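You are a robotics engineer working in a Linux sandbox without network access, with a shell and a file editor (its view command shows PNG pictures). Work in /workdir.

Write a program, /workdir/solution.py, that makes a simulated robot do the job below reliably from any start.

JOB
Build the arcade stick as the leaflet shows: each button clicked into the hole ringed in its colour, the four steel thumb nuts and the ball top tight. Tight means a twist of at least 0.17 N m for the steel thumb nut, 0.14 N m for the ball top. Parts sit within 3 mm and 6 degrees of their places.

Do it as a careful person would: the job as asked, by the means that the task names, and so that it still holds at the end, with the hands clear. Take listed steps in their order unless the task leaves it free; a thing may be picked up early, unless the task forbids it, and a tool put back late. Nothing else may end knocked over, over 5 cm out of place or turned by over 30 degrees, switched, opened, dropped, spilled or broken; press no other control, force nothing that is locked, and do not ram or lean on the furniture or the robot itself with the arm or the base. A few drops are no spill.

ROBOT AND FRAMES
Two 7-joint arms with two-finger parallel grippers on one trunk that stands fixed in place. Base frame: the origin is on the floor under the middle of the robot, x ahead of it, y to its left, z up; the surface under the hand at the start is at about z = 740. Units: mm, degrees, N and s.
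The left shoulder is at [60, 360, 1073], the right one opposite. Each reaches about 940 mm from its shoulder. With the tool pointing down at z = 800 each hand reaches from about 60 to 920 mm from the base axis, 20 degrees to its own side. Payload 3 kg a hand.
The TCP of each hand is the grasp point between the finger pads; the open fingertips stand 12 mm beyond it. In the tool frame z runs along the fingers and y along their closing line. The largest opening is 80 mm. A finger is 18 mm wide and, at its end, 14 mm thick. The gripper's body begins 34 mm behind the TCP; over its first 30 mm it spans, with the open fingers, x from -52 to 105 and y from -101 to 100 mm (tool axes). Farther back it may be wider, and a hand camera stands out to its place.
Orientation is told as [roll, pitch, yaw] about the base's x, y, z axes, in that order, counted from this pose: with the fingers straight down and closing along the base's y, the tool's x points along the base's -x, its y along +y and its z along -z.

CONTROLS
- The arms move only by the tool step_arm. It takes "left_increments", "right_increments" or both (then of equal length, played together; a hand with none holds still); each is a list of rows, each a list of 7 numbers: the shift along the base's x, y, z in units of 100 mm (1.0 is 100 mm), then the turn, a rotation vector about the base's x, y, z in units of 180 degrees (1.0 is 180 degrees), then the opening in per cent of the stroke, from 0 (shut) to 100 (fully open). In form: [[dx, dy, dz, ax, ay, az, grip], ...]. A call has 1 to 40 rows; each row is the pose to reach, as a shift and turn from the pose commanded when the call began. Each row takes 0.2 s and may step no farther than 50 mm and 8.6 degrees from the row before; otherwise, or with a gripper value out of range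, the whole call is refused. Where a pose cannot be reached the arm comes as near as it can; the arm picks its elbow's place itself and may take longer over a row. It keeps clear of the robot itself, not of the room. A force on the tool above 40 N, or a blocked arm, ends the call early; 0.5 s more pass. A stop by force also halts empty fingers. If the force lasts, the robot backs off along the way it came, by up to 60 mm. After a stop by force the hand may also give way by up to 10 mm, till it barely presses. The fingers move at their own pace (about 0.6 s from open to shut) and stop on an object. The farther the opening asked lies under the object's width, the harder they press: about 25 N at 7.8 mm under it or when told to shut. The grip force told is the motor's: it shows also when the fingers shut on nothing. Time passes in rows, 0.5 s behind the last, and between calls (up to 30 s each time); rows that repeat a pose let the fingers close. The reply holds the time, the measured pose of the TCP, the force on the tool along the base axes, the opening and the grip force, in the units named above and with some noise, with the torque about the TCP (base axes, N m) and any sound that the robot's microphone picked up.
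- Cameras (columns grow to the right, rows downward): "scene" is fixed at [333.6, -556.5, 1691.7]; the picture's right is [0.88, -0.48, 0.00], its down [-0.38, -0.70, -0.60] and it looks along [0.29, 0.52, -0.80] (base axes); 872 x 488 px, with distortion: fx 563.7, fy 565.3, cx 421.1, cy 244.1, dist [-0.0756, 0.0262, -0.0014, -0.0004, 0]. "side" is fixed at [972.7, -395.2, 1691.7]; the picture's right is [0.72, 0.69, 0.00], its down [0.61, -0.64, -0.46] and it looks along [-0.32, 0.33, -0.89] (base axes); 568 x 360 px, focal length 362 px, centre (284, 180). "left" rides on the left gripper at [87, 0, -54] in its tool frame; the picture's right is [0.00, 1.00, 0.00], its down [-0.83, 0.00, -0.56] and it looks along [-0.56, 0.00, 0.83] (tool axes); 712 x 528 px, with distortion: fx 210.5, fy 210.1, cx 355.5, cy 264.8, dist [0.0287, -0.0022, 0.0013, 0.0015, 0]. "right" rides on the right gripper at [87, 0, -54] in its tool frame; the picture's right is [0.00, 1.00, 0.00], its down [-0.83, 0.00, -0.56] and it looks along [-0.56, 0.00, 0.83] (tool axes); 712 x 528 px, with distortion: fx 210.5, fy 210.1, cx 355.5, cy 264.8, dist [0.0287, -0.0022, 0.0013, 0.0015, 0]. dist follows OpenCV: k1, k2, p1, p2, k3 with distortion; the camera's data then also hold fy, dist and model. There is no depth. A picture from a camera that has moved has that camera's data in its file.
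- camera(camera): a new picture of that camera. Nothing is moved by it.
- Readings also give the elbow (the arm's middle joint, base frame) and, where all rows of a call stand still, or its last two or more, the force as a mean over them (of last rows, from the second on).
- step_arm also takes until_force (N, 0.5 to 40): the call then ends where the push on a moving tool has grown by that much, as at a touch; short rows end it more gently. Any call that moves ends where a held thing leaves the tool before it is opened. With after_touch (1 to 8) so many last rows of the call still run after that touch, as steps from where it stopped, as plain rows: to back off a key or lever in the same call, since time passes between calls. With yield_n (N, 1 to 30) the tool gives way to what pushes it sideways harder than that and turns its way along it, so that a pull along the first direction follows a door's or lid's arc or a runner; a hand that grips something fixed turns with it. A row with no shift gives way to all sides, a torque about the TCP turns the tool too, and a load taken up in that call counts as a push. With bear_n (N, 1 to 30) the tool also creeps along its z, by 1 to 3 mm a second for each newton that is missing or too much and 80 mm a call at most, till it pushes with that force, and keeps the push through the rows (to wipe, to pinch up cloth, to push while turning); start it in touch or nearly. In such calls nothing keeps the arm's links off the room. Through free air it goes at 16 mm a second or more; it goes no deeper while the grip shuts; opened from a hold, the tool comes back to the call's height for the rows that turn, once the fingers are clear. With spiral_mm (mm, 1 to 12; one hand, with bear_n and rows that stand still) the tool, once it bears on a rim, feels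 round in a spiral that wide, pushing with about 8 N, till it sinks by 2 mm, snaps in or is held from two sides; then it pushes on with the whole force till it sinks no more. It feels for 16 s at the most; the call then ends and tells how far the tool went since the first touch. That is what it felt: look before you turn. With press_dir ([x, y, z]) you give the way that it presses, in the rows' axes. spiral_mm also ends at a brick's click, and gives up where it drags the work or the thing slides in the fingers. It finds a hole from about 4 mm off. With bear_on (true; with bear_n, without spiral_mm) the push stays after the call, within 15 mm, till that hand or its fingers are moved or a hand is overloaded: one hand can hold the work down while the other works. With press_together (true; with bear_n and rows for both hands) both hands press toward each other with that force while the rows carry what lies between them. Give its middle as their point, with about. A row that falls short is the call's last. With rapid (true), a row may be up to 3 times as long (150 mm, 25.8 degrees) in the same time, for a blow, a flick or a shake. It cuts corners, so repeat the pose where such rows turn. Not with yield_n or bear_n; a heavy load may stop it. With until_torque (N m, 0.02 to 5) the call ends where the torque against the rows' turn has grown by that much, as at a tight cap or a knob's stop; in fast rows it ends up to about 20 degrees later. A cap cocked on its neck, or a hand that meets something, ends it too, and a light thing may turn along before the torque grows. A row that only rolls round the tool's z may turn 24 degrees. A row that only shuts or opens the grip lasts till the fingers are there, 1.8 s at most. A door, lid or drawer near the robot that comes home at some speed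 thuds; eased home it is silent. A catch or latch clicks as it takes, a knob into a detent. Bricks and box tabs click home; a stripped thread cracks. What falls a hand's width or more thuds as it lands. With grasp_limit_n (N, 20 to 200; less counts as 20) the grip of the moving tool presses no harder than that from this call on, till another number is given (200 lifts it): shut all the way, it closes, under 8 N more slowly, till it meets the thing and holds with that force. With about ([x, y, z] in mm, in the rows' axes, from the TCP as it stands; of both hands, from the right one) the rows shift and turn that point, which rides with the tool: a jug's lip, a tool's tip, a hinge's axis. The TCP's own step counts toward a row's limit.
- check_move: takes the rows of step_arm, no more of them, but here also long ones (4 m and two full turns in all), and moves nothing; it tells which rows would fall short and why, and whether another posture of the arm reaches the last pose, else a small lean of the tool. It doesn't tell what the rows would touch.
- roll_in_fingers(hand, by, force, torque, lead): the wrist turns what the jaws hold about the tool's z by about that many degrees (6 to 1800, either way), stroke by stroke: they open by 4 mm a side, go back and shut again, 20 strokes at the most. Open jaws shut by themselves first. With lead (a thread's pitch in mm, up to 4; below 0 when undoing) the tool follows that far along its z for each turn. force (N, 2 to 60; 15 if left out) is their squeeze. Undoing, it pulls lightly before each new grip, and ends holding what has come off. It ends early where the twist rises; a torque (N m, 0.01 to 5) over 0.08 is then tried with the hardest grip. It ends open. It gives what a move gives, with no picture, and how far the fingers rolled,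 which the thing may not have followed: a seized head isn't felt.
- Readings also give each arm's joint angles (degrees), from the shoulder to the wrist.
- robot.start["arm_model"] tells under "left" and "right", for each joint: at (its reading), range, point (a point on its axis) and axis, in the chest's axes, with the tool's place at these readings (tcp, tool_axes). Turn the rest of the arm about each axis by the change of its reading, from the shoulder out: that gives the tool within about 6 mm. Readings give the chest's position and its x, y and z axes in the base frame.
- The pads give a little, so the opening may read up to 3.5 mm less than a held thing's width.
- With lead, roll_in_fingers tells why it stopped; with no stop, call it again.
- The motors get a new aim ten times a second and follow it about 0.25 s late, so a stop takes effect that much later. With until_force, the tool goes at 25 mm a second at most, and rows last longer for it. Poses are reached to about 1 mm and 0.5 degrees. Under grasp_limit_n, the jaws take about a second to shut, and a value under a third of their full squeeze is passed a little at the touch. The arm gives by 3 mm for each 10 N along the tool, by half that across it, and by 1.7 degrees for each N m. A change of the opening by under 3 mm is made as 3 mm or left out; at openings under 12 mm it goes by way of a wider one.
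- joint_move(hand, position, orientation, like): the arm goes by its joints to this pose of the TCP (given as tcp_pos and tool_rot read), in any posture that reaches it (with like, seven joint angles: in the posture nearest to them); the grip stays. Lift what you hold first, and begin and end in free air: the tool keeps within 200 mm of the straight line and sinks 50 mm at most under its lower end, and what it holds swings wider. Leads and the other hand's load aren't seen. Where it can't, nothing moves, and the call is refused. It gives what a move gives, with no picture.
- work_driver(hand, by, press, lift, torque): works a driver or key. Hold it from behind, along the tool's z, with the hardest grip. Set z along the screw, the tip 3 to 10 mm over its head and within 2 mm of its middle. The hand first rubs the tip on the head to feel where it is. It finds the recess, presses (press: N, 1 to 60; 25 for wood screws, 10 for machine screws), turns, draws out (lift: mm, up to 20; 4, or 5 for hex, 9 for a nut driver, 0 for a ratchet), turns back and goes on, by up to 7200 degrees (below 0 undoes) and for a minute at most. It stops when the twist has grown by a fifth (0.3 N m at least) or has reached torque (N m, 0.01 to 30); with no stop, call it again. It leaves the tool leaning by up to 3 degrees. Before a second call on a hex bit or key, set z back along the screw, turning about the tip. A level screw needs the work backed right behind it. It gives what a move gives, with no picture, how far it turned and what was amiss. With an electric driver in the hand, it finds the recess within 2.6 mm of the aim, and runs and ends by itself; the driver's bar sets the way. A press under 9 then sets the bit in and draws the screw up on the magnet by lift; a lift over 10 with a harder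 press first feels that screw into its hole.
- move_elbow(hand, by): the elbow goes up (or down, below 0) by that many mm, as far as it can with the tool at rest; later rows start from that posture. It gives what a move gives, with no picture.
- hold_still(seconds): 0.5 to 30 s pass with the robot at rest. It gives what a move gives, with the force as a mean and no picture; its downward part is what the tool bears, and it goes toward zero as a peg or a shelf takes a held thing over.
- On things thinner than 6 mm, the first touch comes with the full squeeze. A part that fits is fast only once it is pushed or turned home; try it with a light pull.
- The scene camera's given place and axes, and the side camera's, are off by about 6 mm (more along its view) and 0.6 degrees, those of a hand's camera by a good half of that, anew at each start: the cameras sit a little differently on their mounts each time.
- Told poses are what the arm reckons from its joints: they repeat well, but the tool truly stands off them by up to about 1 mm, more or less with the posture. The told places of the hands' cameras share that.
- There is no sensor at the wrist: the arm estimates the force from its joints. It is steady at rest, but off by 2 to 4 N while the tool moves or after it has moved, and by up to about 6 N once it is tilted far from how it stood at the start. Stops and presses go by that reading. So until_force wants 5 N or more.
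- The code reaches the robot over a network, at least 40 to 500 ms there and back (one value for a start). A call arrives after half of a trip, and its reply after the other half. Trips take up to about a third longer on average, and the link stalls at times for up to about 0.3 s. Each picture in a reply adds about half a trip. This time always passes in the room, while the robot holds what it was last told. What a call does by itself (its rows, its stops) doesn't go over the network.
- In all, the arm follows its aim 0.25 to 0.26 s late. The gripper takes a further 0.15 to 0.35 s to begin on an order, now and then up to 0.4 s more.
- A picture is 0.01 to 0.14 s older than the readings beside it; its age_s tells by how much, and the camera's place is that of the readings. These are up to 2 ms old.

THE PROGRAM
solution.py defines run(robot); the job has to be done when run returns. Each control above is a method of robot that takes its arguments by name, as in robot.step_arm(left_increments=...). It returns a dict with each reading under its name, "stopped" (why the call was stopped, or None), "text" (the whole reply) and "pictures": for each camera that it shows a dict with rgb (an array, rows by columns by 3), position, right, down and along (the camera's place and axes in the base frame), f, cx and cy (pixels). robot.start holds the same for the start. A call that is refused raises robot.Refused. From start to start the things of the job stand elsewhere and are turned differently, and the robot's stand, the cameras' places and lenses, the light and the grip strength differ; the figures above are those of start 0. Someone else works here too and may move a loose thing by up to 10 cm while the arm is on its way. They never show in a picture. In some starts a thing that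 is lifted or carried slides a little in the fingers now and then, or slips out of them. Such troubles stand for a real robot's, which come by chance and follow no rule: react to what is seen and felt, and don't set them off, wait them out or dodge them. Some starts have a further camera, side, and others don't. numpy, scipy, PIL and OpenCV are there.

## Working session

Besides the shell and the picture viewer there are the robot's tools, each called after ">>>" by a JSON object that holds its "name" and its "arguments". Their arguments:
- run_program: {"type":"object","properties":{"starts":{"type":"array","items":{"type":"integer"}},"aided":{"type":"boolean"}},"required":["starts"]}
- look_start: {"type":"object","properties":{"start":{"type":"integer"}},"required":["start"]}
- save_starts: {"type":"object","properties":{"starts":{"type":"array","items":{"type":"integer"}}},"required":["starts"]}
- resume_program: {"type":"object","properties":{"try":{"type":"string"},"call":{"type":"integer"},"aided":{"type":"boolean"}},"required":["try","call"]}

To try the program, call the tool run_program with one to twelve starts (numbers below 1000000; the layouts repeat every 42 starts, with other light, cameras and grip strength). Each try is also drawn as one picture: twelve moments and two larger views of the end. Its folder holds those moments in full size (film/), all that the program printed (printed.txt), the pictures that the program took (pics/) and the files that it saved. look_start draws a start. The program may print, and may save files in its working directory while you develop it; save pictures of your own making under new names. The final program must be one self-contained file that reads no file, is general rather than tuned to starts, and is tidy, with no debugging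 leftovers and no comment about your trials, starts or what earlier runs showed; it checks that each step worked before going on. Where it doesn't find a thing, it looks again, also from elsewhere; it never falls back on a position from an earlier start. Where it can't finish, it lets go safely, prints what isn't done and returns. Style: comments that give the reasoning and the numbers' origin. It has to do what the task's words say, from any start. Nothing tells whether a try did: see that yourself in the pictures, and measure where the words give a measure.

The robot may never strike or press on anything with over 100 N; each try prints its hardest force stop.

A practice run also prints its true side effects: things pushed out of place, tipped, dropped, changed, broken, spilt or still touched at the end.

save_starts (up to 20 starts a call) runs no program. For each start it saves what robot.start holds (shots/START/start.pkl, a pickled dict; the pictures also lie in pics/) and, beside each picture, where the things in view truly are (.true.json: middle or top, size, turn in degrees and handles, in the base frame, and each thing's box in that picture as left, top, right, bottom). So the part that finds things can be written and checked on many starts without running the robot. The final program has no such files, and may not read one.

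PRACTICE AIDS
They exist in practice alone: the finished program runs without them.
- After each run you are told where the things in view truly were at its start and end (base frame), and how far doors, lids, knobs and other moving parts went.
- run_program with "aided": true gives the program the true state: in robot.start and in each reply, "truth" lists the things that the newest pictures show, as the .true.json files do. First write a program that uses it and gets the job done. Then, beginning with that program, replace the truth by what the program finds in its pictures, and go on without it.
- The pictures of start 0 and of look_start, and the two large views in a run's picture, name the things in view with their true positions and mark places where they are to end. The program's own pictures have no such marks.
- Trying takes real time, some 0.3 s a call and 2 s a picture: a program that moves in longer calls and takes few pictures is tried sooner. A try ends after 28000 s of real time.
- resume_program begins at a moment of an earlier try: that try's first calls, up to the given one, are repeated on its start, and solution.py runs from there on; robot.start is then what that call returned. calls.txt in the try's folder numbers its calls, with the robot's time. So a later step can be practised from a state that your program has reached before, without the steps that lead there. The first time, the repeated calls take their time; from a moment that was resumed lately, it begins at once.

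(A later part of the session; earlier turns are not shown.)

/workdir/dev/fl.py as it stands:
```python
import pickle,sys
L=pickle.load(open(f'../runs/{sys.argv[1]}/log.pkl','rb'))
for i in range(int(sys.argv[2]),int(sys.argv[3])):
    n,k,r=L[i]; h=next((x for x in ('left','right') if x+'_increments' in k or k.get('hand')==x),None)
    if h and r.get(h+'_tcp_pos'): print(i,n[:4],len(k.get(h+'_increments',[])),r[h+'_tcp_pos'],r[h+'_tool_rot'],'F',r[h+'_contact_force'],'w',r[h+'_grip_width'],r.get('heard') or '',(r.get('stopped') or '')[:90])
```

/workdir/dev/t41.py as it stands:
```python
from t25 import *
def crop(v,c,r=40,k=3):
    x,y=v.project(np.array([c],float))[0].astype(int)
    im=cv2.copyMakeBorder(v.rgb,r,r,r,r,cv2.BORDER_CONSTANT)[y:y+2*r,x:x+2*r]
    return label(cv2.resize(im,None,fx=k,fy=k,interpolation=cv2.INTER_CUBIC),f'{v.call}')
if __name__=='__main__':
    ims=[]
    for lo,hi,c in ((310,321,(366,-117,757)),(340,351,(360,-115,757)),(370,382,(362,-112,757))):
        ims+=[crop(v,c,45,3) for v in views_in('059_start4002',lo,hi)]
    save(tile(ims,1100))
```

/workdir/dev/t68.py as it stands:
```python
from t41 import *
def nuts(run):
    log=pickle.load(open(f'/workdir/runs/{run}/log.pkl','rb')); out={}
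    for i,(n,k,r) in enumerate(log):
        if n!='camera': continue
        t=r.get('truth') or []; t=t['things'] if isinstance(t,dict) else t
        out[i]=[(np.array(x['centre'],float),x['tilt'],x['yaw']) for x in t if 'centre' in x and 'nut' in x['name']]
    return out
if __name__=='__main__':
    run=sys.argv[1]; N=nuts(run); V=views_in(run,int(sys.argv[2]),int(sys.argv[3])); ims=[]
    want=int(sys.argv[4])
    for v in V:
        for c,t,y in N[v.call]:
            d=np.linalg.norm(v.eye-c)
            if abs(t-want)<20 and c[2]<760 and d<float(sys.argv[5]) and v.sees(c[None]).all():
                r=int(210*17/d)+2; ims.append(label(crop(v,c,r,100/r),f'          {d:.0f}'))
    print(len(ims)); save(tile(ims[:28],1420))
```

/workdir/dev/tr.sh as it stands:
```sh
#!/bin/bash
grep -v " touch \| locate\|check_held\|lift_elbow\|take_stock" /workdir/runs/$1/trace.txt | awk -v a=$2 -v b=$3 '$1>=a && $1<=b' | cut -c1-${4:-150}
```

View /workdir/runs/086_start143/film.png

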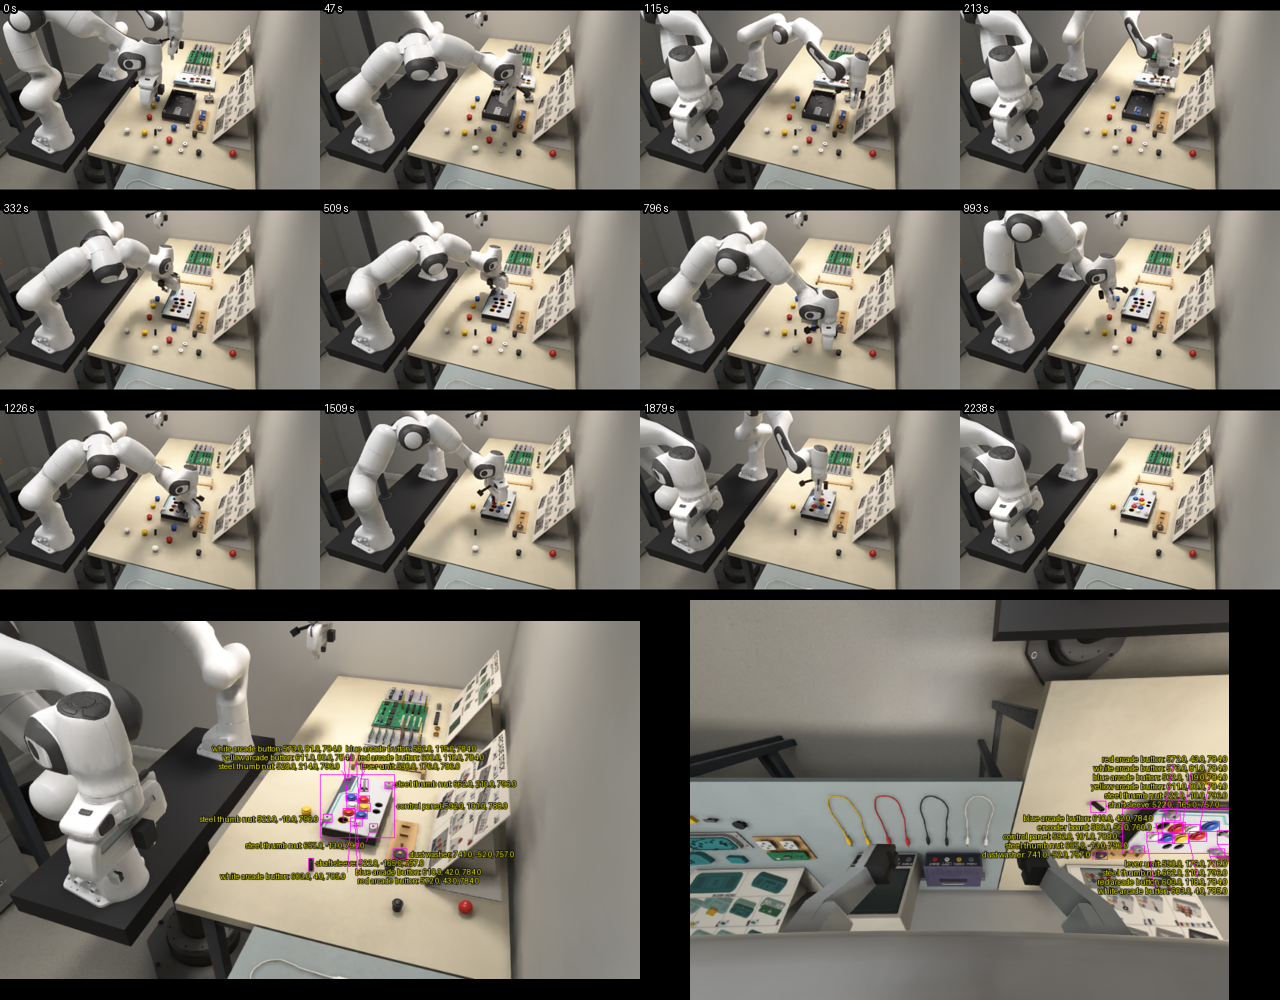

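```bash
cd /workdir/dev; cat src/d_find.py
```

```text
# ---------------------------------------------------------------- finding things

CELL = 2.0
MAP_X, MAP_Y = np.arange(200, 1080, CELL), np.arange(-660, 660, CELL)


class Plan:
    """What the views show of level slices over the table, cell by cell."""

    def __init__(self, views):
        self.views, self.slices = views, {}

    def slice(self, height):
        """The colour that each view sees at each cell; beyond 62 degrees from plumb it sees too poorly."""
        if height not in self.slices:
            layers = np.full((len(self.views), len(MAP_X), len(MAP_Y)), UNSEEN, np.uint8)
            cells = grid(MAP_X, MAP_Y, [TABLE_Z + height])
            for layer, view in zip(layers, self.views):
                near = np.linalg.norm(cells[:, :2] - view.eye[:2], axis=1) < 1.9 * (view.eye[2] - TABLE_Z - height)
                layer.ravel()[near] = view.colours_at(cells[near])
            self.slices[height] = layers
        return self.slices[height]

    def share(self, colours, heights):
        """Per cell, the share of sightings with one of these colours; a body fills all its heights."""
        shares = []
        for height in heights:
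            layers = self.slice(height)
            shares.append(np.isin(layers, colours).sum(0) / np.maximum((layers != UNSEEN).sum(0), 1))
        return np.min(shares, axis=0).astype(np.float32)


def spots(share, ground, length, width, count, last_y):
    """The places and yaws at which a rectangle (with no width: a disc) is filled in the map
    share, and has the map ground around it."""
    rim = float(np.clip(0.25 * length, 6, 14))
    half = int((math.hypot(length, width or 0) / 2 + 1.5 * rim) / CELL)
    x, y = np.meshgrid(*[np.arange(-half, half + 1) * CELL] * 2, indexing="ij")
    best, best_yaw = np.full(share.shape, -1, np.float32), np.zeros(share.shape, np.float32)
    for yaw in np.arange(0, 180, min(15.0, 900 / length)) if width else [0.0]:
        cos, sin = math.cos(math.radians(yaw)), math.sin(math.radians(yaw))
        beyond = (np.maximum(np.abs(x * cos + y * sin) - length / 2, np.abs(y * cos - x * sin) - width / 2)
                  if width else np.hypot(x, y) - length / 2)
        inner, outer = beyond < 0, (beyond > CELL) & (beyond < rim)
        match = cv2.filter2D(share, -1, inner / inner.sum()) * (0.1 + cv2.filter2D(ground, -1, outer / outer.sum()))
        best_yaw[match > best] = yaw
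        best = np.maximum(best, match)
    found, best[:, MAP_Y > last_y] = [], -1
    while len(found) < count and best.max() > 0.15:
        i, j = np.unravel_index(best.argmax(), best.shape)
        found.append((MAP_X[i], MAP_Y[j], float(best_yaw[i, j])))
        cv2.circle(best, (int(j), int(i)), int(0.6 * max(width or length, 22) / CELL), -1.0, -1)
    return found


def body_points(part):
    """Points whose hull is the part's coloured body."""
    length, width = part.kind.size
    if width:
        return carry(part.pose, grid([-length / 2, 0, length / 2], [-width / 2, 0, width / 2], part.kind.levels))
    return carry(part.pose, part.shape.cloud)


def best_views(views, part, others=()):
    """Up to three views that see the most of a part from nearest by."""
    points = body_points(part)
    points, ranked = points[::1 + len(points) // 40], []
    for view in views:
        seen = view.sees(points, others).mean()
        if seen > 0.4:
            ranked.append(((np.linalg.norm(view.eye - part.pose[:3, 3]) + gap(view.camera, part.pose)) / seen, view))
    ranked.sort(key=lambda pair: pair[0])
    return [view for cost, view in ranked[:3] if cost < 2 * ranked[0][0]]


def filling(any_colour, main_colour, part=None):
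    """How well a part's colours fill a patch, from their shares of it; the main one has to make up 40 %.
    Of a pale part that lies on its side on the table, about half mirrors the table."""
    mirrors = part and part.kind.colours[0] == PALE and 45 < tilt_of(part.pose) < 135 and part.middle[2] < TABLE_Z + 35
    return np.minimum((1.8 if mirrors else 1) * np.minimum(any_colour, 2.5 * main_colour), 1)


def colour_match(part, view, others):
    """How well the part's colour fills its outline in a view and ends there, from 0 to 1."""
    pixels = np.clip(view.project(body_points(part)), -2000, 2000)
    outside = np.ones(view.colours.shape, np.uint8)
    cv2.fillConvexPoly(outside, cv2.convexHull(np.round(16 * pixels).astype(np.int32)), 0, shift=4)
    away, depth = cv2.distanceTransform(outside, cv2.DIST_L2, 3), np.linalg.norm(part.pose[:3, 3] - view.eye)

    def colours_in(mask):
        rows, columns = (indices[::1 + mask.sum() // 1000] for indices in np.nonzero(mask))
        if others and len(rows):
            seen = view.sees(view.eye + depth * view.rays(np.stack([columns, rows], 1)), others)
            rows, columns = rows[seen], columns[seen]
        return view.colours[rows, columns]

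    body = colours_in((cv2.dilate(outside, np.ones((3, 3))) == 0) & (view.colours != UNSEEN))
    around = colours_in((away > 2) & (away < 5) & (view.colours != UNSEEN))
    if len(body) < 12 or len(around) < 12:
        return 0.0
    main = part.kind.colours[0]
    shaded = main == PALE and depth < 160       # in the hand's shadow bare metal may be dark all over
    filled = filling(np.isin(body, part.kind.colours).mean(), 1 if shaded else np.mean(body == main), part)
    blends_in = any(other.kind in FLOORS and other.kind.colours[0] == main and other.covers(part.middle) for other in others)
    return float(filled * (0.75 if blends_in else 1 - 0.6 * np.mean(around == main)))


def board_merit(views):
    """A function that rates poses of the board by the blue on it and beside it. Seen from the
    front its two sockets are not blue; its back is blue all over."""
    face, rim = grid(span(-37, 37, 7), span(-15, 15, 7), [1.7]), rectangle(-42, 42, -20, 20, 1.7)[0]
    sockets = np.concatenate([grid(span(-18, 18, 6), [-12.5], [10]), grid([13, 19], [5, 13], [12])])
    bare = np.min([solid.distance(face) for solid in BOARD.shape.solids[1:]], axis=0) > 2
    points, beside = np.concatenate([face, rim, sockets]), np.full(len(rim), -1 / len(rim))
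    front = np.concatenate([bare / bare.sum(), beside, np.full(len(sockets), -0.4 / len(sockets))])
    back = np.concatenate([np.full(len(face), 1 / len(face)), beside, np.zeros(len(sockets))])
    maps = [cv2.GaussianBlur((view.colours == BLUE).astype(np.float32), (0, 0), 1.0) for view in views]

    def merit(turns, places):
        moved, total = points @ turns.transpose(0, 2, 1) + places[:, None], 0
        for view, blue in zip(views, maps):
            facing = np.sum((view.eye - places) * turns[:, :, 2], axis=1, keepdims=True) > 0
            total += np.sum(view.sample(view.project(moved), blue) * np.where(facing, front, back), axis=1)
        return total
    return merit


def board_pose(place, views, fallen):
    """On the tray's rails the board lies any way round and askew by up to 35 degrees; after a fall
    it may lie anyhow. From each first guess, a cloud of random poses is drawn in on its best."""
    merit, chance, found = board_merit(views), np.random.default_rng(0), []
    rolls, askew, loose = (range(0, 360, 60), 180, 2) if fallen else ([0], 35, 1)
    for yaw, roll in itertools.product(range(0, 360, 45), rolls):
        middle, spread = np.array([*place, yaw, 0, roll]), np.diag([12.0, 12, 5 * loose, 15, 13 * loose, 13 * loose]) ** 2
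        for _ in range(12):
            tries = chance.multivariate_normal(middle, spread, 400)
            tries[:, 4:] = np.clip(tries[:, 4:], [-askew, roll - askew], [askew, roll + askew])
            merits = merit(Rotation.from_euler("ZYX", tries[:, 3:], degrees=True).as_matrix(), tries[:, :3])
            best = tries[np.argsort(-merits)[:50]]
            middle, spread = best.mean(0), 1.3 * np.cov(best.T)
        found.append((merits.max(), *middle))
    _, x, y, z, yaw, pitch, roll = max(found)
    return upright(x, y, z, yaw) @ turn(0, pitch, 0) @ turn(roll, 0, 0)


def examine(kind, pose, views, reach=6.0, others=()):
    """Fits a kind of part near a pose, and scores how much it looks like one."""
    views = best_views(views, Part(kind, pose), others)
    if not views:
        return Part(kind, pose, 0.0, 0.0)
    toppled = tilt_of(pose) > 10 and kind is not BALL
    tilts = (toppled or kind in (BOARD, WASHER)) and len(views) > 1     # these two may lie askew on the tray
    spread = (reach, reach, 8, 15, 15) if tilts else (reach, reach, 0.5, 0.1, 0.1)
    spread += (8 if kind.size[1] or toppled else 0,)
    pose = slide(kind.shape, pose, views, reach, others)
    if kind.size[1] or tilts:
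        pose, _ = fit(kind.shape, pose, views, spread, 14 if toppled and kind is LEVER else 8, others)
    if kind is BOARD:       # its outline is the same after a half turn, its sockets are not
        both = np.array([pose, pose @ turn(0, 0, 180)])
        pose = both[board_merit(views)(both[:, :3, :3], both[:, :3, 3]).argmax()]
    part = Part(kind, fit(kind.shape, pose, views, spread, 3, others)[0])
    # The arm's own errors keep the views from agreeing to a pixel, so each is scored with some slack.
    part.edges = np.median([fit(kind.shape, part.pose, [view], (0.7, 0.7, 0.7, 0.3, 0.3, 0.3), 2, others)[1] for view in views])
    part.score = part.edges * np.median([colour_match(part, view, others) for view in views])
    return part


def last_y(known):
    """Beyond the panel's place, to the case's left, stands other people's work with boards of its own."""
    return next((part.pose[1, 3] + 430 for part in known if part.kind is CASE), math.inf)


def board_guesses(plan, known, fallen):
    heights = (*BOARD.feet, 25, 35, 45) if fallen else BOARD.feet
    blue = np.max([plan.share((BLUE,), [height]) for height in heights], axis=0)
    for x, y, _ in spots(blue, np.ones_like(blue), 70, 0, 3 + fallen, last_y(known)):   # two may be the blue buttons
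        place = x, y, TABLE_Z + (22 if fallen else 12)
        views = best_views(plan.views, Part(BOARD, upright(*place)), [] if fallen else known)
        if views:
            yield board_pose(place, views, fallen)


def guesses(kind, plan, known):
    """Poses at which the plan has the colours and size of this kind of part, standing as it was laid out."""
    if kind is BOARD:
        yield from board_guesses(plan, known, False)
        return
    if kind is WASHER:      # on its peg it may hang at a slant, and half under the board
        for tray, yaw in itertools.product([part for part in known if part.kind is TRAY], range(0, 360, 90)):
            yield tray.pose @ upright(*WASHER_PEG, yaw) @ shift(0, 0, -4) @ turn(15, 0, 0)
    for foot in kind.feet:
        levels = [foot + level for level in kind.levels]
        nearby = cv2.blur(plan.share(kind.colours[:1], levels[-1:]), (int(kind.size[0] / 8),) * 2)
        share = np.minimum(plan.share(kind.colours, levels), 3 * nearby)
        ground = np.max([plan.share((TABLE, WOOD)[:1 if kind is TRAY else 2], [level]) for level in levels], axis=0)
        for x, y, yaw in spots(share, ground, *kind.size, kind.count + (2 if kind.size[1] else 8), last_y(known)):
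            pose = upright(x, y, TABLE_Z + foot, yaw)
            yield pose
            if kind in (CASE, PANEL, TRAY):
                yield pose @ turn(0, 0, 180)


def likely_tiles(kind, plan, known):
    """The tiles of 20 mm that show a kind's colour over their floor, with that floor's height."""
    @functools.cache
    def shows(height):
        shares = (cv2.blur(plan.share(colours, [height]), (4, 4)) for colours in (kind.colours, kind.colours[:1]))
        return cv2.dilate(filling(*shares), np.ones((10, 10)))

    near_table = cv2.blur(plan.share((TABLE, WOOD), [0]), (40, 40)) > 0.3
    levels = kind.levels + (0.8 * kind.size[0],) * (len(kind.tilts) > 1)    # the last is for when it lies on its side
    for i, j in grid(np.arange(0, len(MAP_X), 10), np.arange(0, len(MAP_Y), 10)):
        x, y, floor = MAP_X[i], MAP_Y[j], floor_under(known, MAP_X[i], MAP_Y[j])
        heights = [2 * round((floor - TABLE_Z + level) / 2) for level in levels]
        if (near_table[i, j] or floor > TABLE_Z) and y < last_y(known) and max(shows(z)[i, j] for z in heights) > 0.7:
            yield x, y, floor


def fallen_guesses(kind, plan, known):
    """Poses of a part that has fallen. On the panel a pale one hardly stands out by its colour, so
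    each way that it can lie is slid over all likely tiles, and rated by its edges and its colour.
    The best are kept for each way and each floor."""
    if kind is BOARD:
        return list(board_guesses(plan, known, True))
    lies = [kind.shape.laid(turn(0, 0, yaw) @ turn(tilt, 0, 0)) for tilt in kind.tilts
            for yaw in (range(0, 360, 24) if tilt % 180 else range(0, 90, 15) if kind.size[1] else [0])]
    shifts, tries = grid(span(-10, 10, 1.7), span(-10, 10, 1.7), [0.0]), collections.defaultdict(list)
    body = kind.shape.cloud[::1 + len(kind.shape.cloud) // 30]
    for place in likely_tiles(kind, plan, known):
        screens = [part for part in known if part.kind in (CASE, PANEL)]
        views = best_views(plan.views, Part(kind, shift(*place)), screens)
        for way, lie in enumerate(lies) if len(views) > 1 else []:      # one view alone is easily fooled
            pose = shift(*place) @ lie
            strengths = np.hstack([edge_strengths(kind.shape, pose, view, shifts, across=1.0) for view in views])
            seen = np.array([view.colours_at(carry(pose, body) + shifts[:, None]) for view in views])
            filled = filling(np.isin(seen, kind.colours).mean((0, 2)), (seen == kind.colours[0]).mean((0, 2)), Part(kind, pose))
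            merit = strengths.sum(1) / (strengths.shape[1] + 30) * filled ** 2
            part = Part(kind, shift(*shifts[merit.argmax()]) @ pose, merit.max())
            if not any(coincide(part, other) for other in known):
                tries[way, place[2]].append(part)
    return [part.pose for found in tries.values() for part in sorted(found, key=lambda part: -part.score)[:1 + 20 // len(lies)]]


def is_sunk(part, known):
    """Whether it would reach into the table or the case's floor: the lever's box looks the same upside down."""
    floor = floor_under([other for other in known if other.kind is CASE], *part.middle[:2])
    return carry(part.pose, part.shape.cloud)[:, 2].min() < floor - 5


def turned_about(part, views, known, screens):
    """A part that has come to rest against something may lie at any slant and height. So from where
    its middle was found it is fitted in turns 22.5 degrees apart; gives the ones that fit best."""
    kind, views, fits = part.kind, best_views(views, part, screens), []
    if len(views) < 2:
        return []
    for tilt, roll in itertools.product(span(0, 180, 22.5), span(0, 67.5, 22.5) if kind.size[1] else [0]):
        for yaw in np.linspace(0, 360, max(1, round(16 * math.sin(math.radians(tilt)))), endpoint=False):
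            pose = upright(*part.middle, yaw) @ turn(tilt, 0, 0) @ turn(0, 0, roll) @ shift(*-kind.shape.cloud.mean(0))
            if not is_sunk(Part(kind, shift(0, 0, 10) @ pose), known):
                pose = slide(kind.shape, pose, views, kind.size[0] / 8, screens)
                fits.append(fit(kind.shape, pose, views, (6, 6, 6, 15, 15, 15), kind.size[0] / 4, screens))
    return [pose for pose, _ in sorted(fits, key=lambda pair: -pair[1])[:10]]


def overlaps(part, other):
    """Whether two findings claim the same place. As laid out only the tray and the panel's rest carry
    things, and the board may cover the washer."""
    if {TRAY, PANEL_REST} & {part.kind, other.kind} or {part.kind, other.kind} == {BOARD, WASHER}:
        return False
    return part.covers(other.pose[:3, 3]) or other.covers(part.pose[:3, 3])


def coincide(part, other):
    """Fallen parts may lie on any others but not in them, and what is seen on the leaflet is only a picture."""
    if other.kind is LEAFLET:
        return other.covers(part.middle)
    if other.kind is PANEL and part.kind is WASHER:     # a dark hole in its ring looks much like it
        return np.linalg.norm(carry(inverse(other.pose), part.middle)[:2] - BIG_HOLES, axis=1).min() < 6
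    if other.kind in (*FLOORS, PANEL_REST):
        return False
    nearest = np.linalg.norm(carry(other.pose, other.shape.cloud) - part.middle, axis=1).min()
    apart = (part.middle - other.middle)[:2 if part.kind.colours[0] == other.kind.colours[0] else 3]
    return nearest < 4 or np.linalg.norm(apart) < 15


GOOD_SCORE, POOR_SCORE = 0.4, 0.2


def resembles(part, other):
    return part.kind is other.kind and np.linalg.norm(part.middle - other.middle) < 10 and tilt_of(inverse(other.pose) @ part.pose) < 40


def find_fallen(kind, plan, known, ghosts):
    """All findings of a part that may lie anyhow, the likeliest first. ghosts: earlier ones that have proved false."""
    screens = [part for part in known if part.kind in (CASE, PANEL, BOARD)]

    def belied(part):
        return sum(resembles(part, ghost) for ghost in ghosts)

    def ranked(parts):
        return sorted((part for part in parts if part.score > POOR_SCORE and belied(part) < 3 and not is_sunk(part, known)
                       and not any(coincide(part, other) for other in known)), key=lambda part: -part.score / 2 ** belied(part))

    poses = [*guesses(kind, plan, known), *fallen_guesses(kind, plan, known)]
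    if kind.name.endswith("button"):    # it may have dropped into a hole, down to its catches
        poses += [part.pose @ shift(*hole, PANEL_TOP - 21) for part in known if part.kind is PANEL for hole in BIG_HOLES + SMALL_HOLES]
    found = left = ranked(examine(kind, pose, plan.views, 4 + kind.size[0] / 25, screens) for pose in poses)
    for _ in range(2 if len(kind.tilts) > 1 else 0):    # where the likeliest spots fit poorly, all slants are tried there
        if left and found[0].score < 0.65:
            slanted = [examine(kind, pose, plan.views, 1.2, screens) for pose in turned_about(left[0], plan.views, known, screens)]
            found = ranked(found + [part for part in slanted if part.score > left[0].score + 0.04])     # more freedom fits better anyway
            left = [part for part in left if np.linalg.norm(part.middle - left[0].middle) > kind.size[0]]
    return found


def distinctness(part, findings):
    """A finding counts for less where another kind fits too: from straight above, a button has the ball's outline."""
    return part.score - 0.5 * max((other.score for other in findings if other.kind is not part.kind and overlaps(part, other)), default=0)


def find_parts(views, kinds, known=()):
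    """The best findings of these kinds as they were laid out, no more than the kit has, clear of the known parts."""
    plan, parts = Plan(views), list(known)

    def is_clear(part):
        return not any(overlaps(part, other) for other in parts)

    for group in ([CASE], [PANEL], [TRAY, BOARD], KINDS[4:]):       # first those that hide others
        screens = [part for part in parts if part.kind in (CASE, PANEL, BOARD)]
        findings = [examine(kind, pose, views, 4 + kind.size[0] / 25, screens) for kind in group if kind in kinds
                    for pose in guesses(kind, plan, parts) if is_clear(Part(kind, pose))]
        findings = [part for part in findings if part.score > GOOD_SCORE]
        for part in sorted(findings, key=lambda part: -distinctness(part, findings)):
            if sum(other.kind is part.kind for other in parts) < part.kind.count and is_clear(part):
                parts.append(part)
    return parts[len(known):]


def rolled(ball, yaw, tilt):
    """The pose of the ball with its middle where it is, and its flat turned this far from straight down."""
    return upright(*carry(ball.pose, BALL_MIDDLE * UP), yaw) @ turn(tilt, 0, 0) @ shift(0, 0, -BALL_MIDDLE)


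def find_hole(ball, views):
    """The ball's pose with its hole, 6 mm wide, where the views show a spot darker than all round it; or None."""
    poses = np.array([rolled(ball, yaw, tilt) for tilt in span(48, 180, 4)
                      for yaw in np.linspace(0, 360, 1 + int(90 * math.sin(math.radians(tilt))), endpoint=False)])
    rings = np.array([[carry(pose, circle(0, 0, 0, radius)[0]) for radius in (1.4, 4.6)] for pose in poses])
    merits, weights = [], []
    for view in views:
        inner, outer = view.sample(view.project(rings))[..., 0].transpose(1, 0, 2)
        facing = np.sum(unit(poses[:, :3, 3] - view.eye) * poses[:, :3, 2], axis=1)
        merits.append(1 - inner.mean(1) / (np.percentile(outer, 20, axis=1) + 1))
        weights.append(np.maximum(facing - 0.3, 0) * view.sees(poses[:, :3, 3]))
    merit = np.sum(np.multiply(merits, weights), axis=0) / (np.sum(weights, axis=0) + 0.1)
    return poses[merit.argmax()] if merit.max() > 0.15 else None


def find_leaflet(plan, case):
    """The leaflet faces the robot behind the case and leans back by 25 degrees. Its foot is the
    line with table before it and paper behind it."""
    foot = np.roll(plan.share((TABLE,), [0]), 2, axis=0) * np.roll(plan.share((PALE,), [0]), -2, axis=0)
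    foot = cv2.blur(foot, (int(LEAFLET.size[1] / CELL), 3))
    foot[:, np.abs(MAP_Y - case.pose[1, 3]) > 150] = foot[MAP_X < case.pose[0, 3] + 100] = 0
    i, j = np.unravel_index(foot.argmax(), foot.shape)
    if foot[i, j] < 0.25:
        return None
    pose = shift(MAP_X[i], MAP_Y[j], TABLE_Z) @ turn(0, -65, 0) @ shift(150, 0, 0)
    views = [view for view in plan.views if view.eye[0] > MAP_X[i] - 350]
    return Part(LEAFLET, fit(LEAFLET.shape, slide(LEAFLET.shape, pose, views, 15), views, (3, 3, 0, 0, 0, 0.1))[0])


def calibrate(views, case):
    """The true place of a hand's camera in the tool's frame; its told place is several mm off.

    It is fitted to the finger pads and to the case, which lies level and at one spot in all the
    views. The unknowns: the scene's shift and turn in the tool's frame, the case's shift and
    yaw, and for each view the arm's own error.
    """
    def pads(view):
        bare = view.from_tool()
        bare.fingers = Shape([])
        return pad_shape(view.opening), np.eye(4), bare

    # The fingers have several edges side by side, so all shifts are tried before any is refined.
    shifts = grid(*[span(-12, 12, 1)] * 3)
    best = sum(edge_strengths(*pads(view), shifts, across=1.2).sum(1) for view in views).argmax()
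    mount = shift(*-shifts[best]) @ inverse(views[0].tool) @ views[0].camera
    for view in views:
        view.mount_at(mount)
    near = [view for view in views if gap(view.camera, case) < 260]
    case = slide(CASE.shape, case, near, 16)
    spread = np.array([3, 3, 3, 0.4, 0.4, 0.4, 8, 8, 1, 2] + [0.3, 0.3, 0.3, 0.1, 0.1, 0.1] * len(near))
    moved = 0 * spread
    for reach in (6, 5, 4, 3, 2, 2, 1.5, 1.5):
        blocks = [np.insert(edge_rows(*pads(view), reach, 0), [6] * (len(spread) - 6), 0, axis=1) for view in views]
        for k, view in enumerate(near):
            rows = edge_rows(CASE.shape, inverse(view.tool) @ case, view.from_tool(), reach, 0)
            shifts, turns = rows[:, :3] @ view.tool[:3, :3].T, rows[:, 3:6] @ view.tool[:3, :3].T
            yaws = turns[:, 2] + shifts @ np.cross(UP, (view.tool - case)[:3, 3]) * math.pi / 180
            blocks.append(np.column_stack([rows[:, :6], shifts, yaws, np.kron(np.eye(len(near))[k], rows[:, :6]), rows[:, 6:]]))
        moved[10:] = 0
        step, _ = solve(np.vstack(blocks), spread, moved, reach)
        mount, moved = inverse(nudged(np.eye(4), step[:6])) @ mount, moved + step
        case = nudged(case, np.insert(step[6:10], 3, [0, 0]))
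        for view in views:
            view.mount_at(mount)
    return mount
```

```bash
cd /workdir/dev; ./tr.sh 086_start143 600 672 260; python3 fl.py 086_start143 630 660; cat t47.py
```

```text
601 1489s follow (450.6,-53.3,739.9) y-0.0 t0.0 0.97 e0.98 True
603 1493s follow (450.5,-53.2,739.0) y-0.0 t0.0 0.82 e0.84 True
608 1500s pick [-0.24 -0.07 37.82] [ 0.14  0.01 30.02] w23.2 f23.3
618 1518s lower ok
619 1521s click ok
620 1523s mount ok
621 1523s best_grasp white button mounting=True right cost 1.1 w23.2 at (554.9,-274.9,776.9) y60.0 t0.0 to (602.9,4.5,804.4) y103.5 t0.0
624 1528s follow (555.0,-274.5,740.1) y0.0 t0.0 0.95 e0.95 True
626 1531s follow (555.0,-274.5,739.8) y0.0 t0.0 0.74 e0.81 True
631 1538s pick [ 0.48  0.19 37.5 ] [-0.34 -0.22 60.  ] w23.2 f23.2
635 1549s STOP step_arm stopped in row 7 (right hand): the held thing left the tool; the commanded pose is now the measured one
635 1549s mount TROUBLE the white button has slipped out of the fingers
669 1652s verify white button first [602.   7. 805.]t76 s0.29 L0.35 NO [602.   9. 802.]t69 s0.24 L0.31 [ 855. -150.  756.]t80 s0.06 L0.10 [552.  78. 811.]t93 s0.12 L0.20 [551.  44. 808.]t94 s0.17 L0.25 YES
630 step 4 [555.9, -274.5, 777.1] [-0.1, 0.4, 60.0] F [0.7, -0.9, 0.9] w 23.2  
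632 step 4 [555.8, -274.1, 800.9] [-0.1, 0.5, 60.0] F [0.0, -2.4, -1.4] w 23.2  
633 step 26 [582.9, 89.3, 842.6] [-0.4, 0.8, 103.5] F [0.1, -1.6, -0.8] w 23.2  
635 step 7 [603.3, 5.9, 846.3] [-0.1, 0.7, 103.6] F [-0.6, -0.8, -1.5] w 0.0  stopped in row 7 (right hand): the held thing left the tool; the commanded pose is now the
636 step 4 [603.4, 5.8, 846.4] [-0.1, 0.7, 103.6] F [-0.7, -0.8, -1.6] w 7.9  
637 step 9 [603.2, 5.9, 890.2] [-0.1, 0.7, 103.6] F [0.4, 0.1, -2.2] w 7.9  
638 step 22 [603.6, 5.9, 880.3] [0.0, -0.1, -56.2] F [0.1, -1.1, -1.3] w 79.0  
640 step 2 [603.1, 5.8, 890.4] [0.0, -0.1, -56.2] F [1.3, -1.1, -2.2] w 79.0  
641 step 15 [603.2, 5.9, 880.1] [0.1, 0.0, 45.1] F [0.1, -1.9, -0.6] w 79.0  
643 step 2 [603.2, 6.1, 889.9] [0.1, 0.0, 45.1] F [1.4, -1.5, -1.2] w 79.0  
644 step 15 [603.4, 5.6, 880.6] [0.2, 0.0, 150.1] F [1.6, -1.1, -0.4] w 79.0  
646 step 2 [603.2, 5.8, 890.2] [0.2, 0.0, 150.0] F [0.8, -0.8, -1.8] w 79.0  
647 step 22 [601.9, 7.5, 863.1] [-0.2, -0.2, -10.2] F [-0.6, -1.4, -0.1] w 79.0  
649 step 4 [601.9, 7.5, 888.2] [-0.1, -0.2, -10.1] F [0.5, -0.9, -1.7] w 79.0  
650 step 17 [601.4, 7.2, 863.5] [-0.2, 0.2, 100.0] F [0.1, -0.9, 0.2] w 79.0  
652 step 4 [601.6, 7.4, 888.3] [-0.2, 0.1, 100.0] F [1.0, -0.9, -1.4] w 79.0  
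653 step 18 [778.9, -148.3, 812.5] [0.2, 0.1, -10.1] F [0.5, -0.7, -1.2] w 79.0  
655 step 4 [778.8, -148.9, 838.0] [0.2, 0.1, -10.1] F [1.4, 0.2, -2.7] w 79.0  
656 step 18 [778.6, -148.2, 852.8] [-0.2, -0.1, 100.1] F [0.7, -0.2, -0.9] w 79.0  
658 step 4 [779.0, -148.6, 877.7] [-0.1, -0.2, 100.1] F [1.2, -0.5, -1.1] w 79.0  
659 step 17 [551.7, 74.7, 863.4] [0.3, 0.0, -9.9] F [0.0, -0.9, -0.9] w 79.0  
from t41 import *
run=sys.argv[1]; V=views_in(run,int(sys.argv[2]),int(sys.argv[3]))
save((255*(tile([label(cv2.resize(v.rgb[100:528,156:556][::-1,::-1],None,fx=0.93,fy=0.93),v.call) for v in V],1500)/255.)**0.7).astype(np.uint8))
```

```bash
cd /workdir/dev; python3 t47.py 086_start146 54 62; cat t76.py; cat rp.py
```

```text
from t68 import *
V=views_in('083_start123',490,845); ims=[]
H={502:2.14,507:2.14,614:1.1,619:1.1,726:1.36,731:1.36,837:0.44,842:0.43}
print([v.call for v in V])
for v in V:
    if v.call in H or v.call in (505,729):
        b=v.from_tool(); K=BUTTONS[PALE]; x=H.get(v.call,2.14 if v.call==505 else 1.36)
        pose=shift(x,0,37.3)@DOWN
        pts=visible_outline(K.shape,pose,b)[0]
        im=cv2.resize(v.rgb[215:375,286:426],None,fx=2.6,fy=2.6,interpolation=cv2.INTER_CUBIC)
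        for p in b.project(pts): cv2.circle(im,(int((p[0]-286+0.5)*2.6),int((p[1]-215+0.5)*2.6)),1,(255,0,0),-1)
        ims.append(label(np.ascontiguousarray(im[::-1,::-1]),v.call))
save(tile(ims,1840))
"""replays a run offline with the current source up to a call; leaves the job in JOB"""
import sys,os,glob,subprocess
def replay(run,upto,extra='x31.py',hook=None):
    s=''.join(open(f).read() for f in sorted(glob.glob('/workdir/dev/'+os.environ.get('SRC','src')+'/*.py')))
    s+=open('/workdir/dev/debug.py').read().replace("exec(open('/workdir/dev/traces.py').read())",open('/workdir/dev/traces.py').read())+'\nRESUME=(None,0)\n'
    if extra: s+=open('/workdir/dev/'+extra).read()
    os.chdir('/workdir/runs/'+run); G={'__name__':'sol'}; import types; m=types.ModuleType('sol'); sys.modules['sol']=m; G=m.__dict__; exec(compile(s,'sol','exec'),G); os.chdir('/workdir/dev')
    init=G['Job'].__init__
    def keep(j,r): init(j,r); G['JOB']=j
    G['Job'].__init__=keep
    if hook: hook(G)
    G['run'](None,'/workdir/runs/'+run,upto); return G
def dump(G,name):
    import pickle; j=G['JOB']
    pickle.dump(dict(built=[(p.kind.name,p.pose,p.score) for p in j.built],fixtures=[(p.kind.name,p.pose,p.score) for p in j.fixtures],loose=[(p.kind.name,p.pose,p.score) for p in j.loose],bare=j.bare,turning_x=j.turning_x,start=G['TAPE'].start),open(f'/workdir/dev/states/{name}.pkl','wb'))
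if __name__=='__main__':
    os.makedirs('/workdir/dev/states',exist_ok=True)
    G=replay(sys.argv[1],int(sys.argv[2]),None if len(sys.argv)>3 else 'x31.py'); print(G['TRACE'][-1][:200]); dump(G,f'{sys.argv[1]}_{sys.argv[2]}')
```

```bash
cd /workdir/dev; cat t41.py t68.py; cat src/c_vision.py; python3 t47.py 086_start143 638 653; cp ../pics/m.png ../pics/m143.png;  python3 t47.py 086_start146 54 62
```

```text
from t25 import *
def crop(v,c,r=40,k=3):
    x,y=v.project(np.array([c],float))[0].astype(int)
    im=cv2.copyMakeBorder(v.rgb,r,r,r,r,cv2.BORDER_CONSTANT)[y:y+2*r,x:x+2*r]
    return label(cv2.resize(im,None,fx=k,fy=k,interpolation=cv2.INTER_CUBIC),f'{v.call}')
if __name__=='__main__':
    ims=[]
    for lo,hi,c in ((310,321,(366,-117,757)),(340,351,(360,-115,757)),(370,382,(362,-112,757))):
        ims+=[crop(v,c,45,3) for v in views_in('059_start4002',lo,hi)]
    save(tile(ims,1100))
from t41 import *
def nuts(run):
    log=pickle.load(open(f'/workdir/runs/{run}/log.pkl','rb')); out={}
    for i,(n,k,r) in enumerate(log):
        if n!='camera': continue
        t=r.get('truth') or []; t=t['things'] if isinstance(t,dict) else t
        out[i]=[(np.array(x['centre'],float),x['tilt'],x['yaw']) for x in t if 'centre' in x and 'nut' in x['name']]
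    return out
if __name__=='__main__':
    run=sys.argv[1]; N=nuts(run); V=views_in(run,int(sys.argv[2]),int(sys.argv[3])); ims=[]
    want=int(sys.argv[4])
    for v in V:
        for c,t,y in N[v.call]:
            d=np.linalg.norm(v.eye-c)
            if abs(t-want)<20 and c[2]<760 and d<float(sys.argv[5]) and v.sees(c[None]).all():
                r=int(210*17/d)+2; ims.append(label(crop(v,c,r,100/r),f'          {d:.0f}'))
    print(len(ims)); save(tile(ims[:28],1420))


# ---------------------------------------------------------------- pictures

def camera_pose(picture):
    pose = shift(*picture["position"])
    pose[:3, :3] = Rotation.from_matrix(np.array([picture[k] for k in ("right", "down", "along")]).T).as_matrix()
    return pose


def tints(image):
    """Logarithms of red over green, of blue over green, and of green: shade changes only the last."""
    logs = np.log(image + 4)
    return logs[..., 0] - logs[..., 1], logs[..., 2] - logs[..., 1], logs[..., 1]


class View:
    """One picture of a hand's camera, with the tool's pose and opening at that moment."""

    def __init__(self, picture, tool, mount, opening, table_tint=None):
        self.rgb, self.tool, self.opening = np.ascontiguousarray(picture["rgb"]), tool, opening
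        self.focus = np.array([picture["f"], picture.get("fy", picture["f"])], float)
        self.centre = np.array([picture["cx"], picture["cy"]]) - 0.5    # told from the pixel's corner
        self.lens = np.array(picture.get("dist", np.zeros(5)), float)
        self.image = cv2.GaussianBlur(self.rgb.astype(np.float32), (0, 0), 0.6)
        self.fingers = finger_shape(opening)
        self.mount_at(mount)
        self.table_tint = self.commonest_tint() if table_tint is None else table_tint

    def mount_at(self, mount):
        self.camera = self.tool @ mount
        self.eye = self.camera[:3, 3]

    def from_tool(self):
        """The same picture with the tool's frame for a world, to fit what rides in the hand."""
        other = copy.copy(self)
        other.tool = np.eye(4)
        other.mount_at(inverse(self.tool) @ self.camera)
        return other

    def project(self, points):
        local = (points - self.eye) @ self.camera[:3, :3]
        depth = np.maximum(local[..., 2], 1e-3)
        x, y = local[..., 0] / depth, local[..., 1] / depth
        k1, k2, p1, p2 = self.lens[:4]
        square = np.minimum(x * x + y * y, 9)       # beyond the picture the lens's model folds back
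        radial = 1 + k1 * square + k2 * square ** 2
        return self.centre + self.focus * np.stack([x * radial + 2 * p1 * x * y + p2 * (square + 2 * x * x),
                                                    y * radial + 2 * p2 * x * y + p1 * (square + 2 * y * y)], -1)

    def rays(self, pixels):
        matrix = np.array([[self.focus[0], 0, self.centre[0]], [0, self.focus[1], self.centre[1]], [0, 0, 1]])
        flat = cv2.undistortPoints(np.asarray(pixels, float).reshape(-1, 1, 2), matrix, self.lens)[:, 0]
        return unit(np.hstack([flat, np.ones((len(flat), 1))])) @ self.camera[:3, :3].T

    def commonest_tint(self):
        """The tint that most of the table top straight under the camera has."""
        points = grid(np.arange(0, 200, 5.0), np.arange(-150, 150, 5.0), [TABLE_Z]) + [*self.eye[:2], 0]
        red, blue, _ = tints(self.sample(self.project(points[self.sees(points)])))
        samples = np.stack([red, blue], 1)
        alike = np.abs(samples[:, None] - samples).max(2) < 0.02
        return np.median(samples[alike[alike.sum(1).argmax()]], axis=0)

    def colours(self):
        """Each pixel's kind of colour, judged against the table, which cancels light and cast."""
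        red, blue, green = tints(cv2.GaussianBlur(self.image, (0, 0), 0.6))
        red, blue = red - self.table_tint[0], blue - self.table_tint[1]
        height, width = red.shape
        pixels = grid(np.arange(1.5, height, 4), np.arange(1.5, width, 4))[:, ::-1]
        covered = ~self.sees(self.eye + 1000 * self.rays(pixels), grow=1.5)
        covered = cv2.resize(covered.reshape(len(np.arange(1.5, height, 4)), -1).astype(np.uint8), (width, height))
        plain = (np.abs(red) < 0.03) & (np.abs(blue) < 0.03) & (covered == 0)
        light = green - np.percentile(green[plain] if plain.sum() > 2000 else green, 65)
        black = (light < -1.3) | ((light < -0.55) & (blue > 0.04))      # shadows keep the table's tint
        return np.select([covered > 0, red > 0.45, blue < -0.6, blue - red > 0.5, black,
                          blue > 0.04, (red > 0.08) & (blue < -0.1)],
                         [UNSEEN, RED, YELLOW, BLUE, DARK, PALE, WOOD], TABLE).astype(np.uint8)

    def colours_at(self, points):
        height, width = self.colours.shape
        pixels = np.clip(self.project(points) + 0.5, 0, [width - 1, height - 1]).astype(int)
        return self.colours[pixels[..., 1], pixels[..., 0]]         # the picture's border is UNSEEN

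    def inside(self, pixels, border):
        height, width = self.rgb.shape[:2]
        return ((pixels[..., 0] > border) & (pixels[..., 0] < width - 1 - border)
                & (pixels[..., 1] > border) & (pixels[..., 1] < height - 1 - border))

    def sees(self, points, others=(), grow=1.0):
        """Which points lie in the picture, hidden neither by the gripper nor by the other parts."""
        seen = self.inside(self.project(points), 6)
        for shape, pose in [(self.fingers, self.tool)] + [(part.shape, part.pose) for part in others]:
            back = inverse(pose)
            seen &= ~shape.hides(carry(back, points), carry(back, self.eye), grow if shape is self.fingers else -0.3)
        return seen

    def sample(self, pixels, image=None):
        image = self.image if image is None else image
        flat = pixels.reshape(len(pixels), -1, 2).astype(np.float32)
        values = cv2.remap(image, flat, None, cv2.INTER_LINEAR, borderMode=cv2.BORDER_REPLICATE)
        return values.reshape(pixels.shape[:-1] + image.shape[2:])

    def normals(self, points, ways):
        """The pixels of a curve, and the directions across it in the picture."""
        pixels = self.project(points)
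        along = unit(self.project(points + 0.05 * ways) - pixels)
        return pixels, np.stack([along[:, 1], -along[:, 0]], 1)

    def edge_offsets(self, pixels, normals, reach):
        """How far across the curve the clearest edge lies (pixels), and its contrast."""
        steps = np.arange(-reach - 0.75, reach + 0.76, 0.25)
        across = pixels[:, None] + steps[None, :, None] * normals[:, None]
        along = 0.8 * np.stack([-normals[:, 1], normals[:, 0]], 1)[:, None]
        profile = (self.sample(across - along) + self.sample(across) + self.sample(across + along)) / 3
        contrast, steps = np.linalg.norm(profile[:, 4:] - profile[:, :-4], axis=2), steps[2:-2]
        before, middle, after = contrast[:, :-2], contrast[:, 1:-1], contrast[:, 2:]
        # Of two edges the nearer one wins, unless the farther is much the clearer.
        merit = np.where((middle >= before) & (middle > after), middle, 0) / (1 + (steps[1:-1] / reach) ** 2)
        pick = np.arange(len(pixels)), merit.argmax(1)
        bend = np.minimum(before[pick] - 2 * middle[pick] + after[pick], -1e-6)
        offsets = steps[1:-1][pick[1]] + 0.125 * (before[pick] - after[pick]) / bend
        return offsets, np.where(merit[pick] > 0, middle[pick], 0)


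def visible_outline(shape, pose, view, others=()):
    points, ways = shape.outline(carry(inverse(pose), view.eye))
    points, ways = carry(pose, points), ways @ pose[:3, :3].T
    seen = view.sees(points, others)
    return points[seen], ways[seen]


def edge_strengths(shape, pose, view, shifts, others=(), across=0.7):
    """For each shift of a model and each point of its outline, from 0 to 1, how much the picture changes across it."""
    points, ways = visible_outline(shape, pose, view, others)
    if len(points) == 0:
        return np.zeros((len(shifts), 0))
    aside, pixels = across * view.normals(points, ways)[1], view.project(points + shifts[:, None])
    contrast = np.linalg.norm(view.sample(pixels + aside) - view.sample(pixels - aside), axis=2)
    return contrast / (contrast + 20)


def slide(shape, pose, views, reach, others=()):
    """Tries level shifts of a model up to reach (mm) and takes the one with most edges under it."""
    shifts = grid(span(-reach, reach, 1.2), span(-reach, reach, 1.2), [0.0])
    merit = sum(edge_strengths(shape, pose, view, shifts, others).sum(1) for view in views)
    return shift(*shifts[np.argmax(merit - 1e-3 * np.linalg.norm(shifts, axis=1))]) @ pose


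EDGE_CONTRAST = 5.0     # grey levels a pixel; the grain stays under half of it
PER_DEGREE = np.array([1, 1, 1, *[math.pi / 180] * 3])


def edge_rows(shape, pose, view, reach, pivot, others=()):
    """A row for each point of a model's outline: the pixels that it goes across itself for each mm
    of shift and each degree of turn about pivot, the pixels to the edge, and the edge's weight."""
    points, ways = visible_outline(shape, pose, view, others)
    if len(points) == 0:
        return np.zeros((0, 8))
    pixels, normals = view.normals(points, ways)
    offset, contrast = view.edge_offsets(pixels, normals, reach)
    per_mm = np.stack([((view.project(points + 0.1 * axis) - pixels) * normals).sum(1) / 0.1 for axis in np.eye(3)], 1)
    return np.column_stack([np.hstack([per_mm, np.cross(points - pivot, per_mm)]) * PER_DEGREE,
                            offset, np.where(contrast > EDGE_CONTRAST, contrast / (contrast + 15), 0)])


def solve(rows, spread, moved, reach):
    """Least squares, with Cauchy's weights against wrong edges, for unknowns that lie within about
    spread of where they began and have moved so far. Gives the next step and the share of edges found."""
    slopes, offsets, weights = rows[:, :-2], rows[:, -2], rows[:, -1]
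    step, scale, firmness = 0 * moved, max(0.35, reach / 4), np.maximum(spread, 1e-4) ** -2
    for _ in range(8):
        trust = weights / (1 + ((offsets - slopes @ step) / scale) ** 2) / (2 * scale) ** 2
        step = np.linalg.solve(slopes.T @ (trust[:, None] * slopes) + np.diag(firmness),
                               slopes.T @ (trust * offsets) - moved * firmness)
    return step, np.sum((weights > 0) & (np.abs(offsets - slopes @ step) < 0.8)) / max(len(rows), 1)


def nudged(pose, step):
    return shift(*pose[:3, 3] + step[:3]) @ turn(*step[3:]) @ shift(*-pose[:3, 3]) @ pose


def fit(shape, pose, views, spread, reach=4.0, others=()):
    """Moves a model onto the edges in the views; gives its pose and the share of edges found.

    spread: how far it may be off in x, y, z and about x, y, z (base axes). reach: in pixels.
    """
    moved = np.zeros(6)
    for width in np.geomspace(reach, 1.5, 6):
        rows = np.vstack([edge_rows(shape, pose, view, width, pose[:3, 3], others) for view in views])
        step, found = solve(rows, spread, moved, width)
        pose, moved = nudged(pose, step), moved + step
    return pose, found
```

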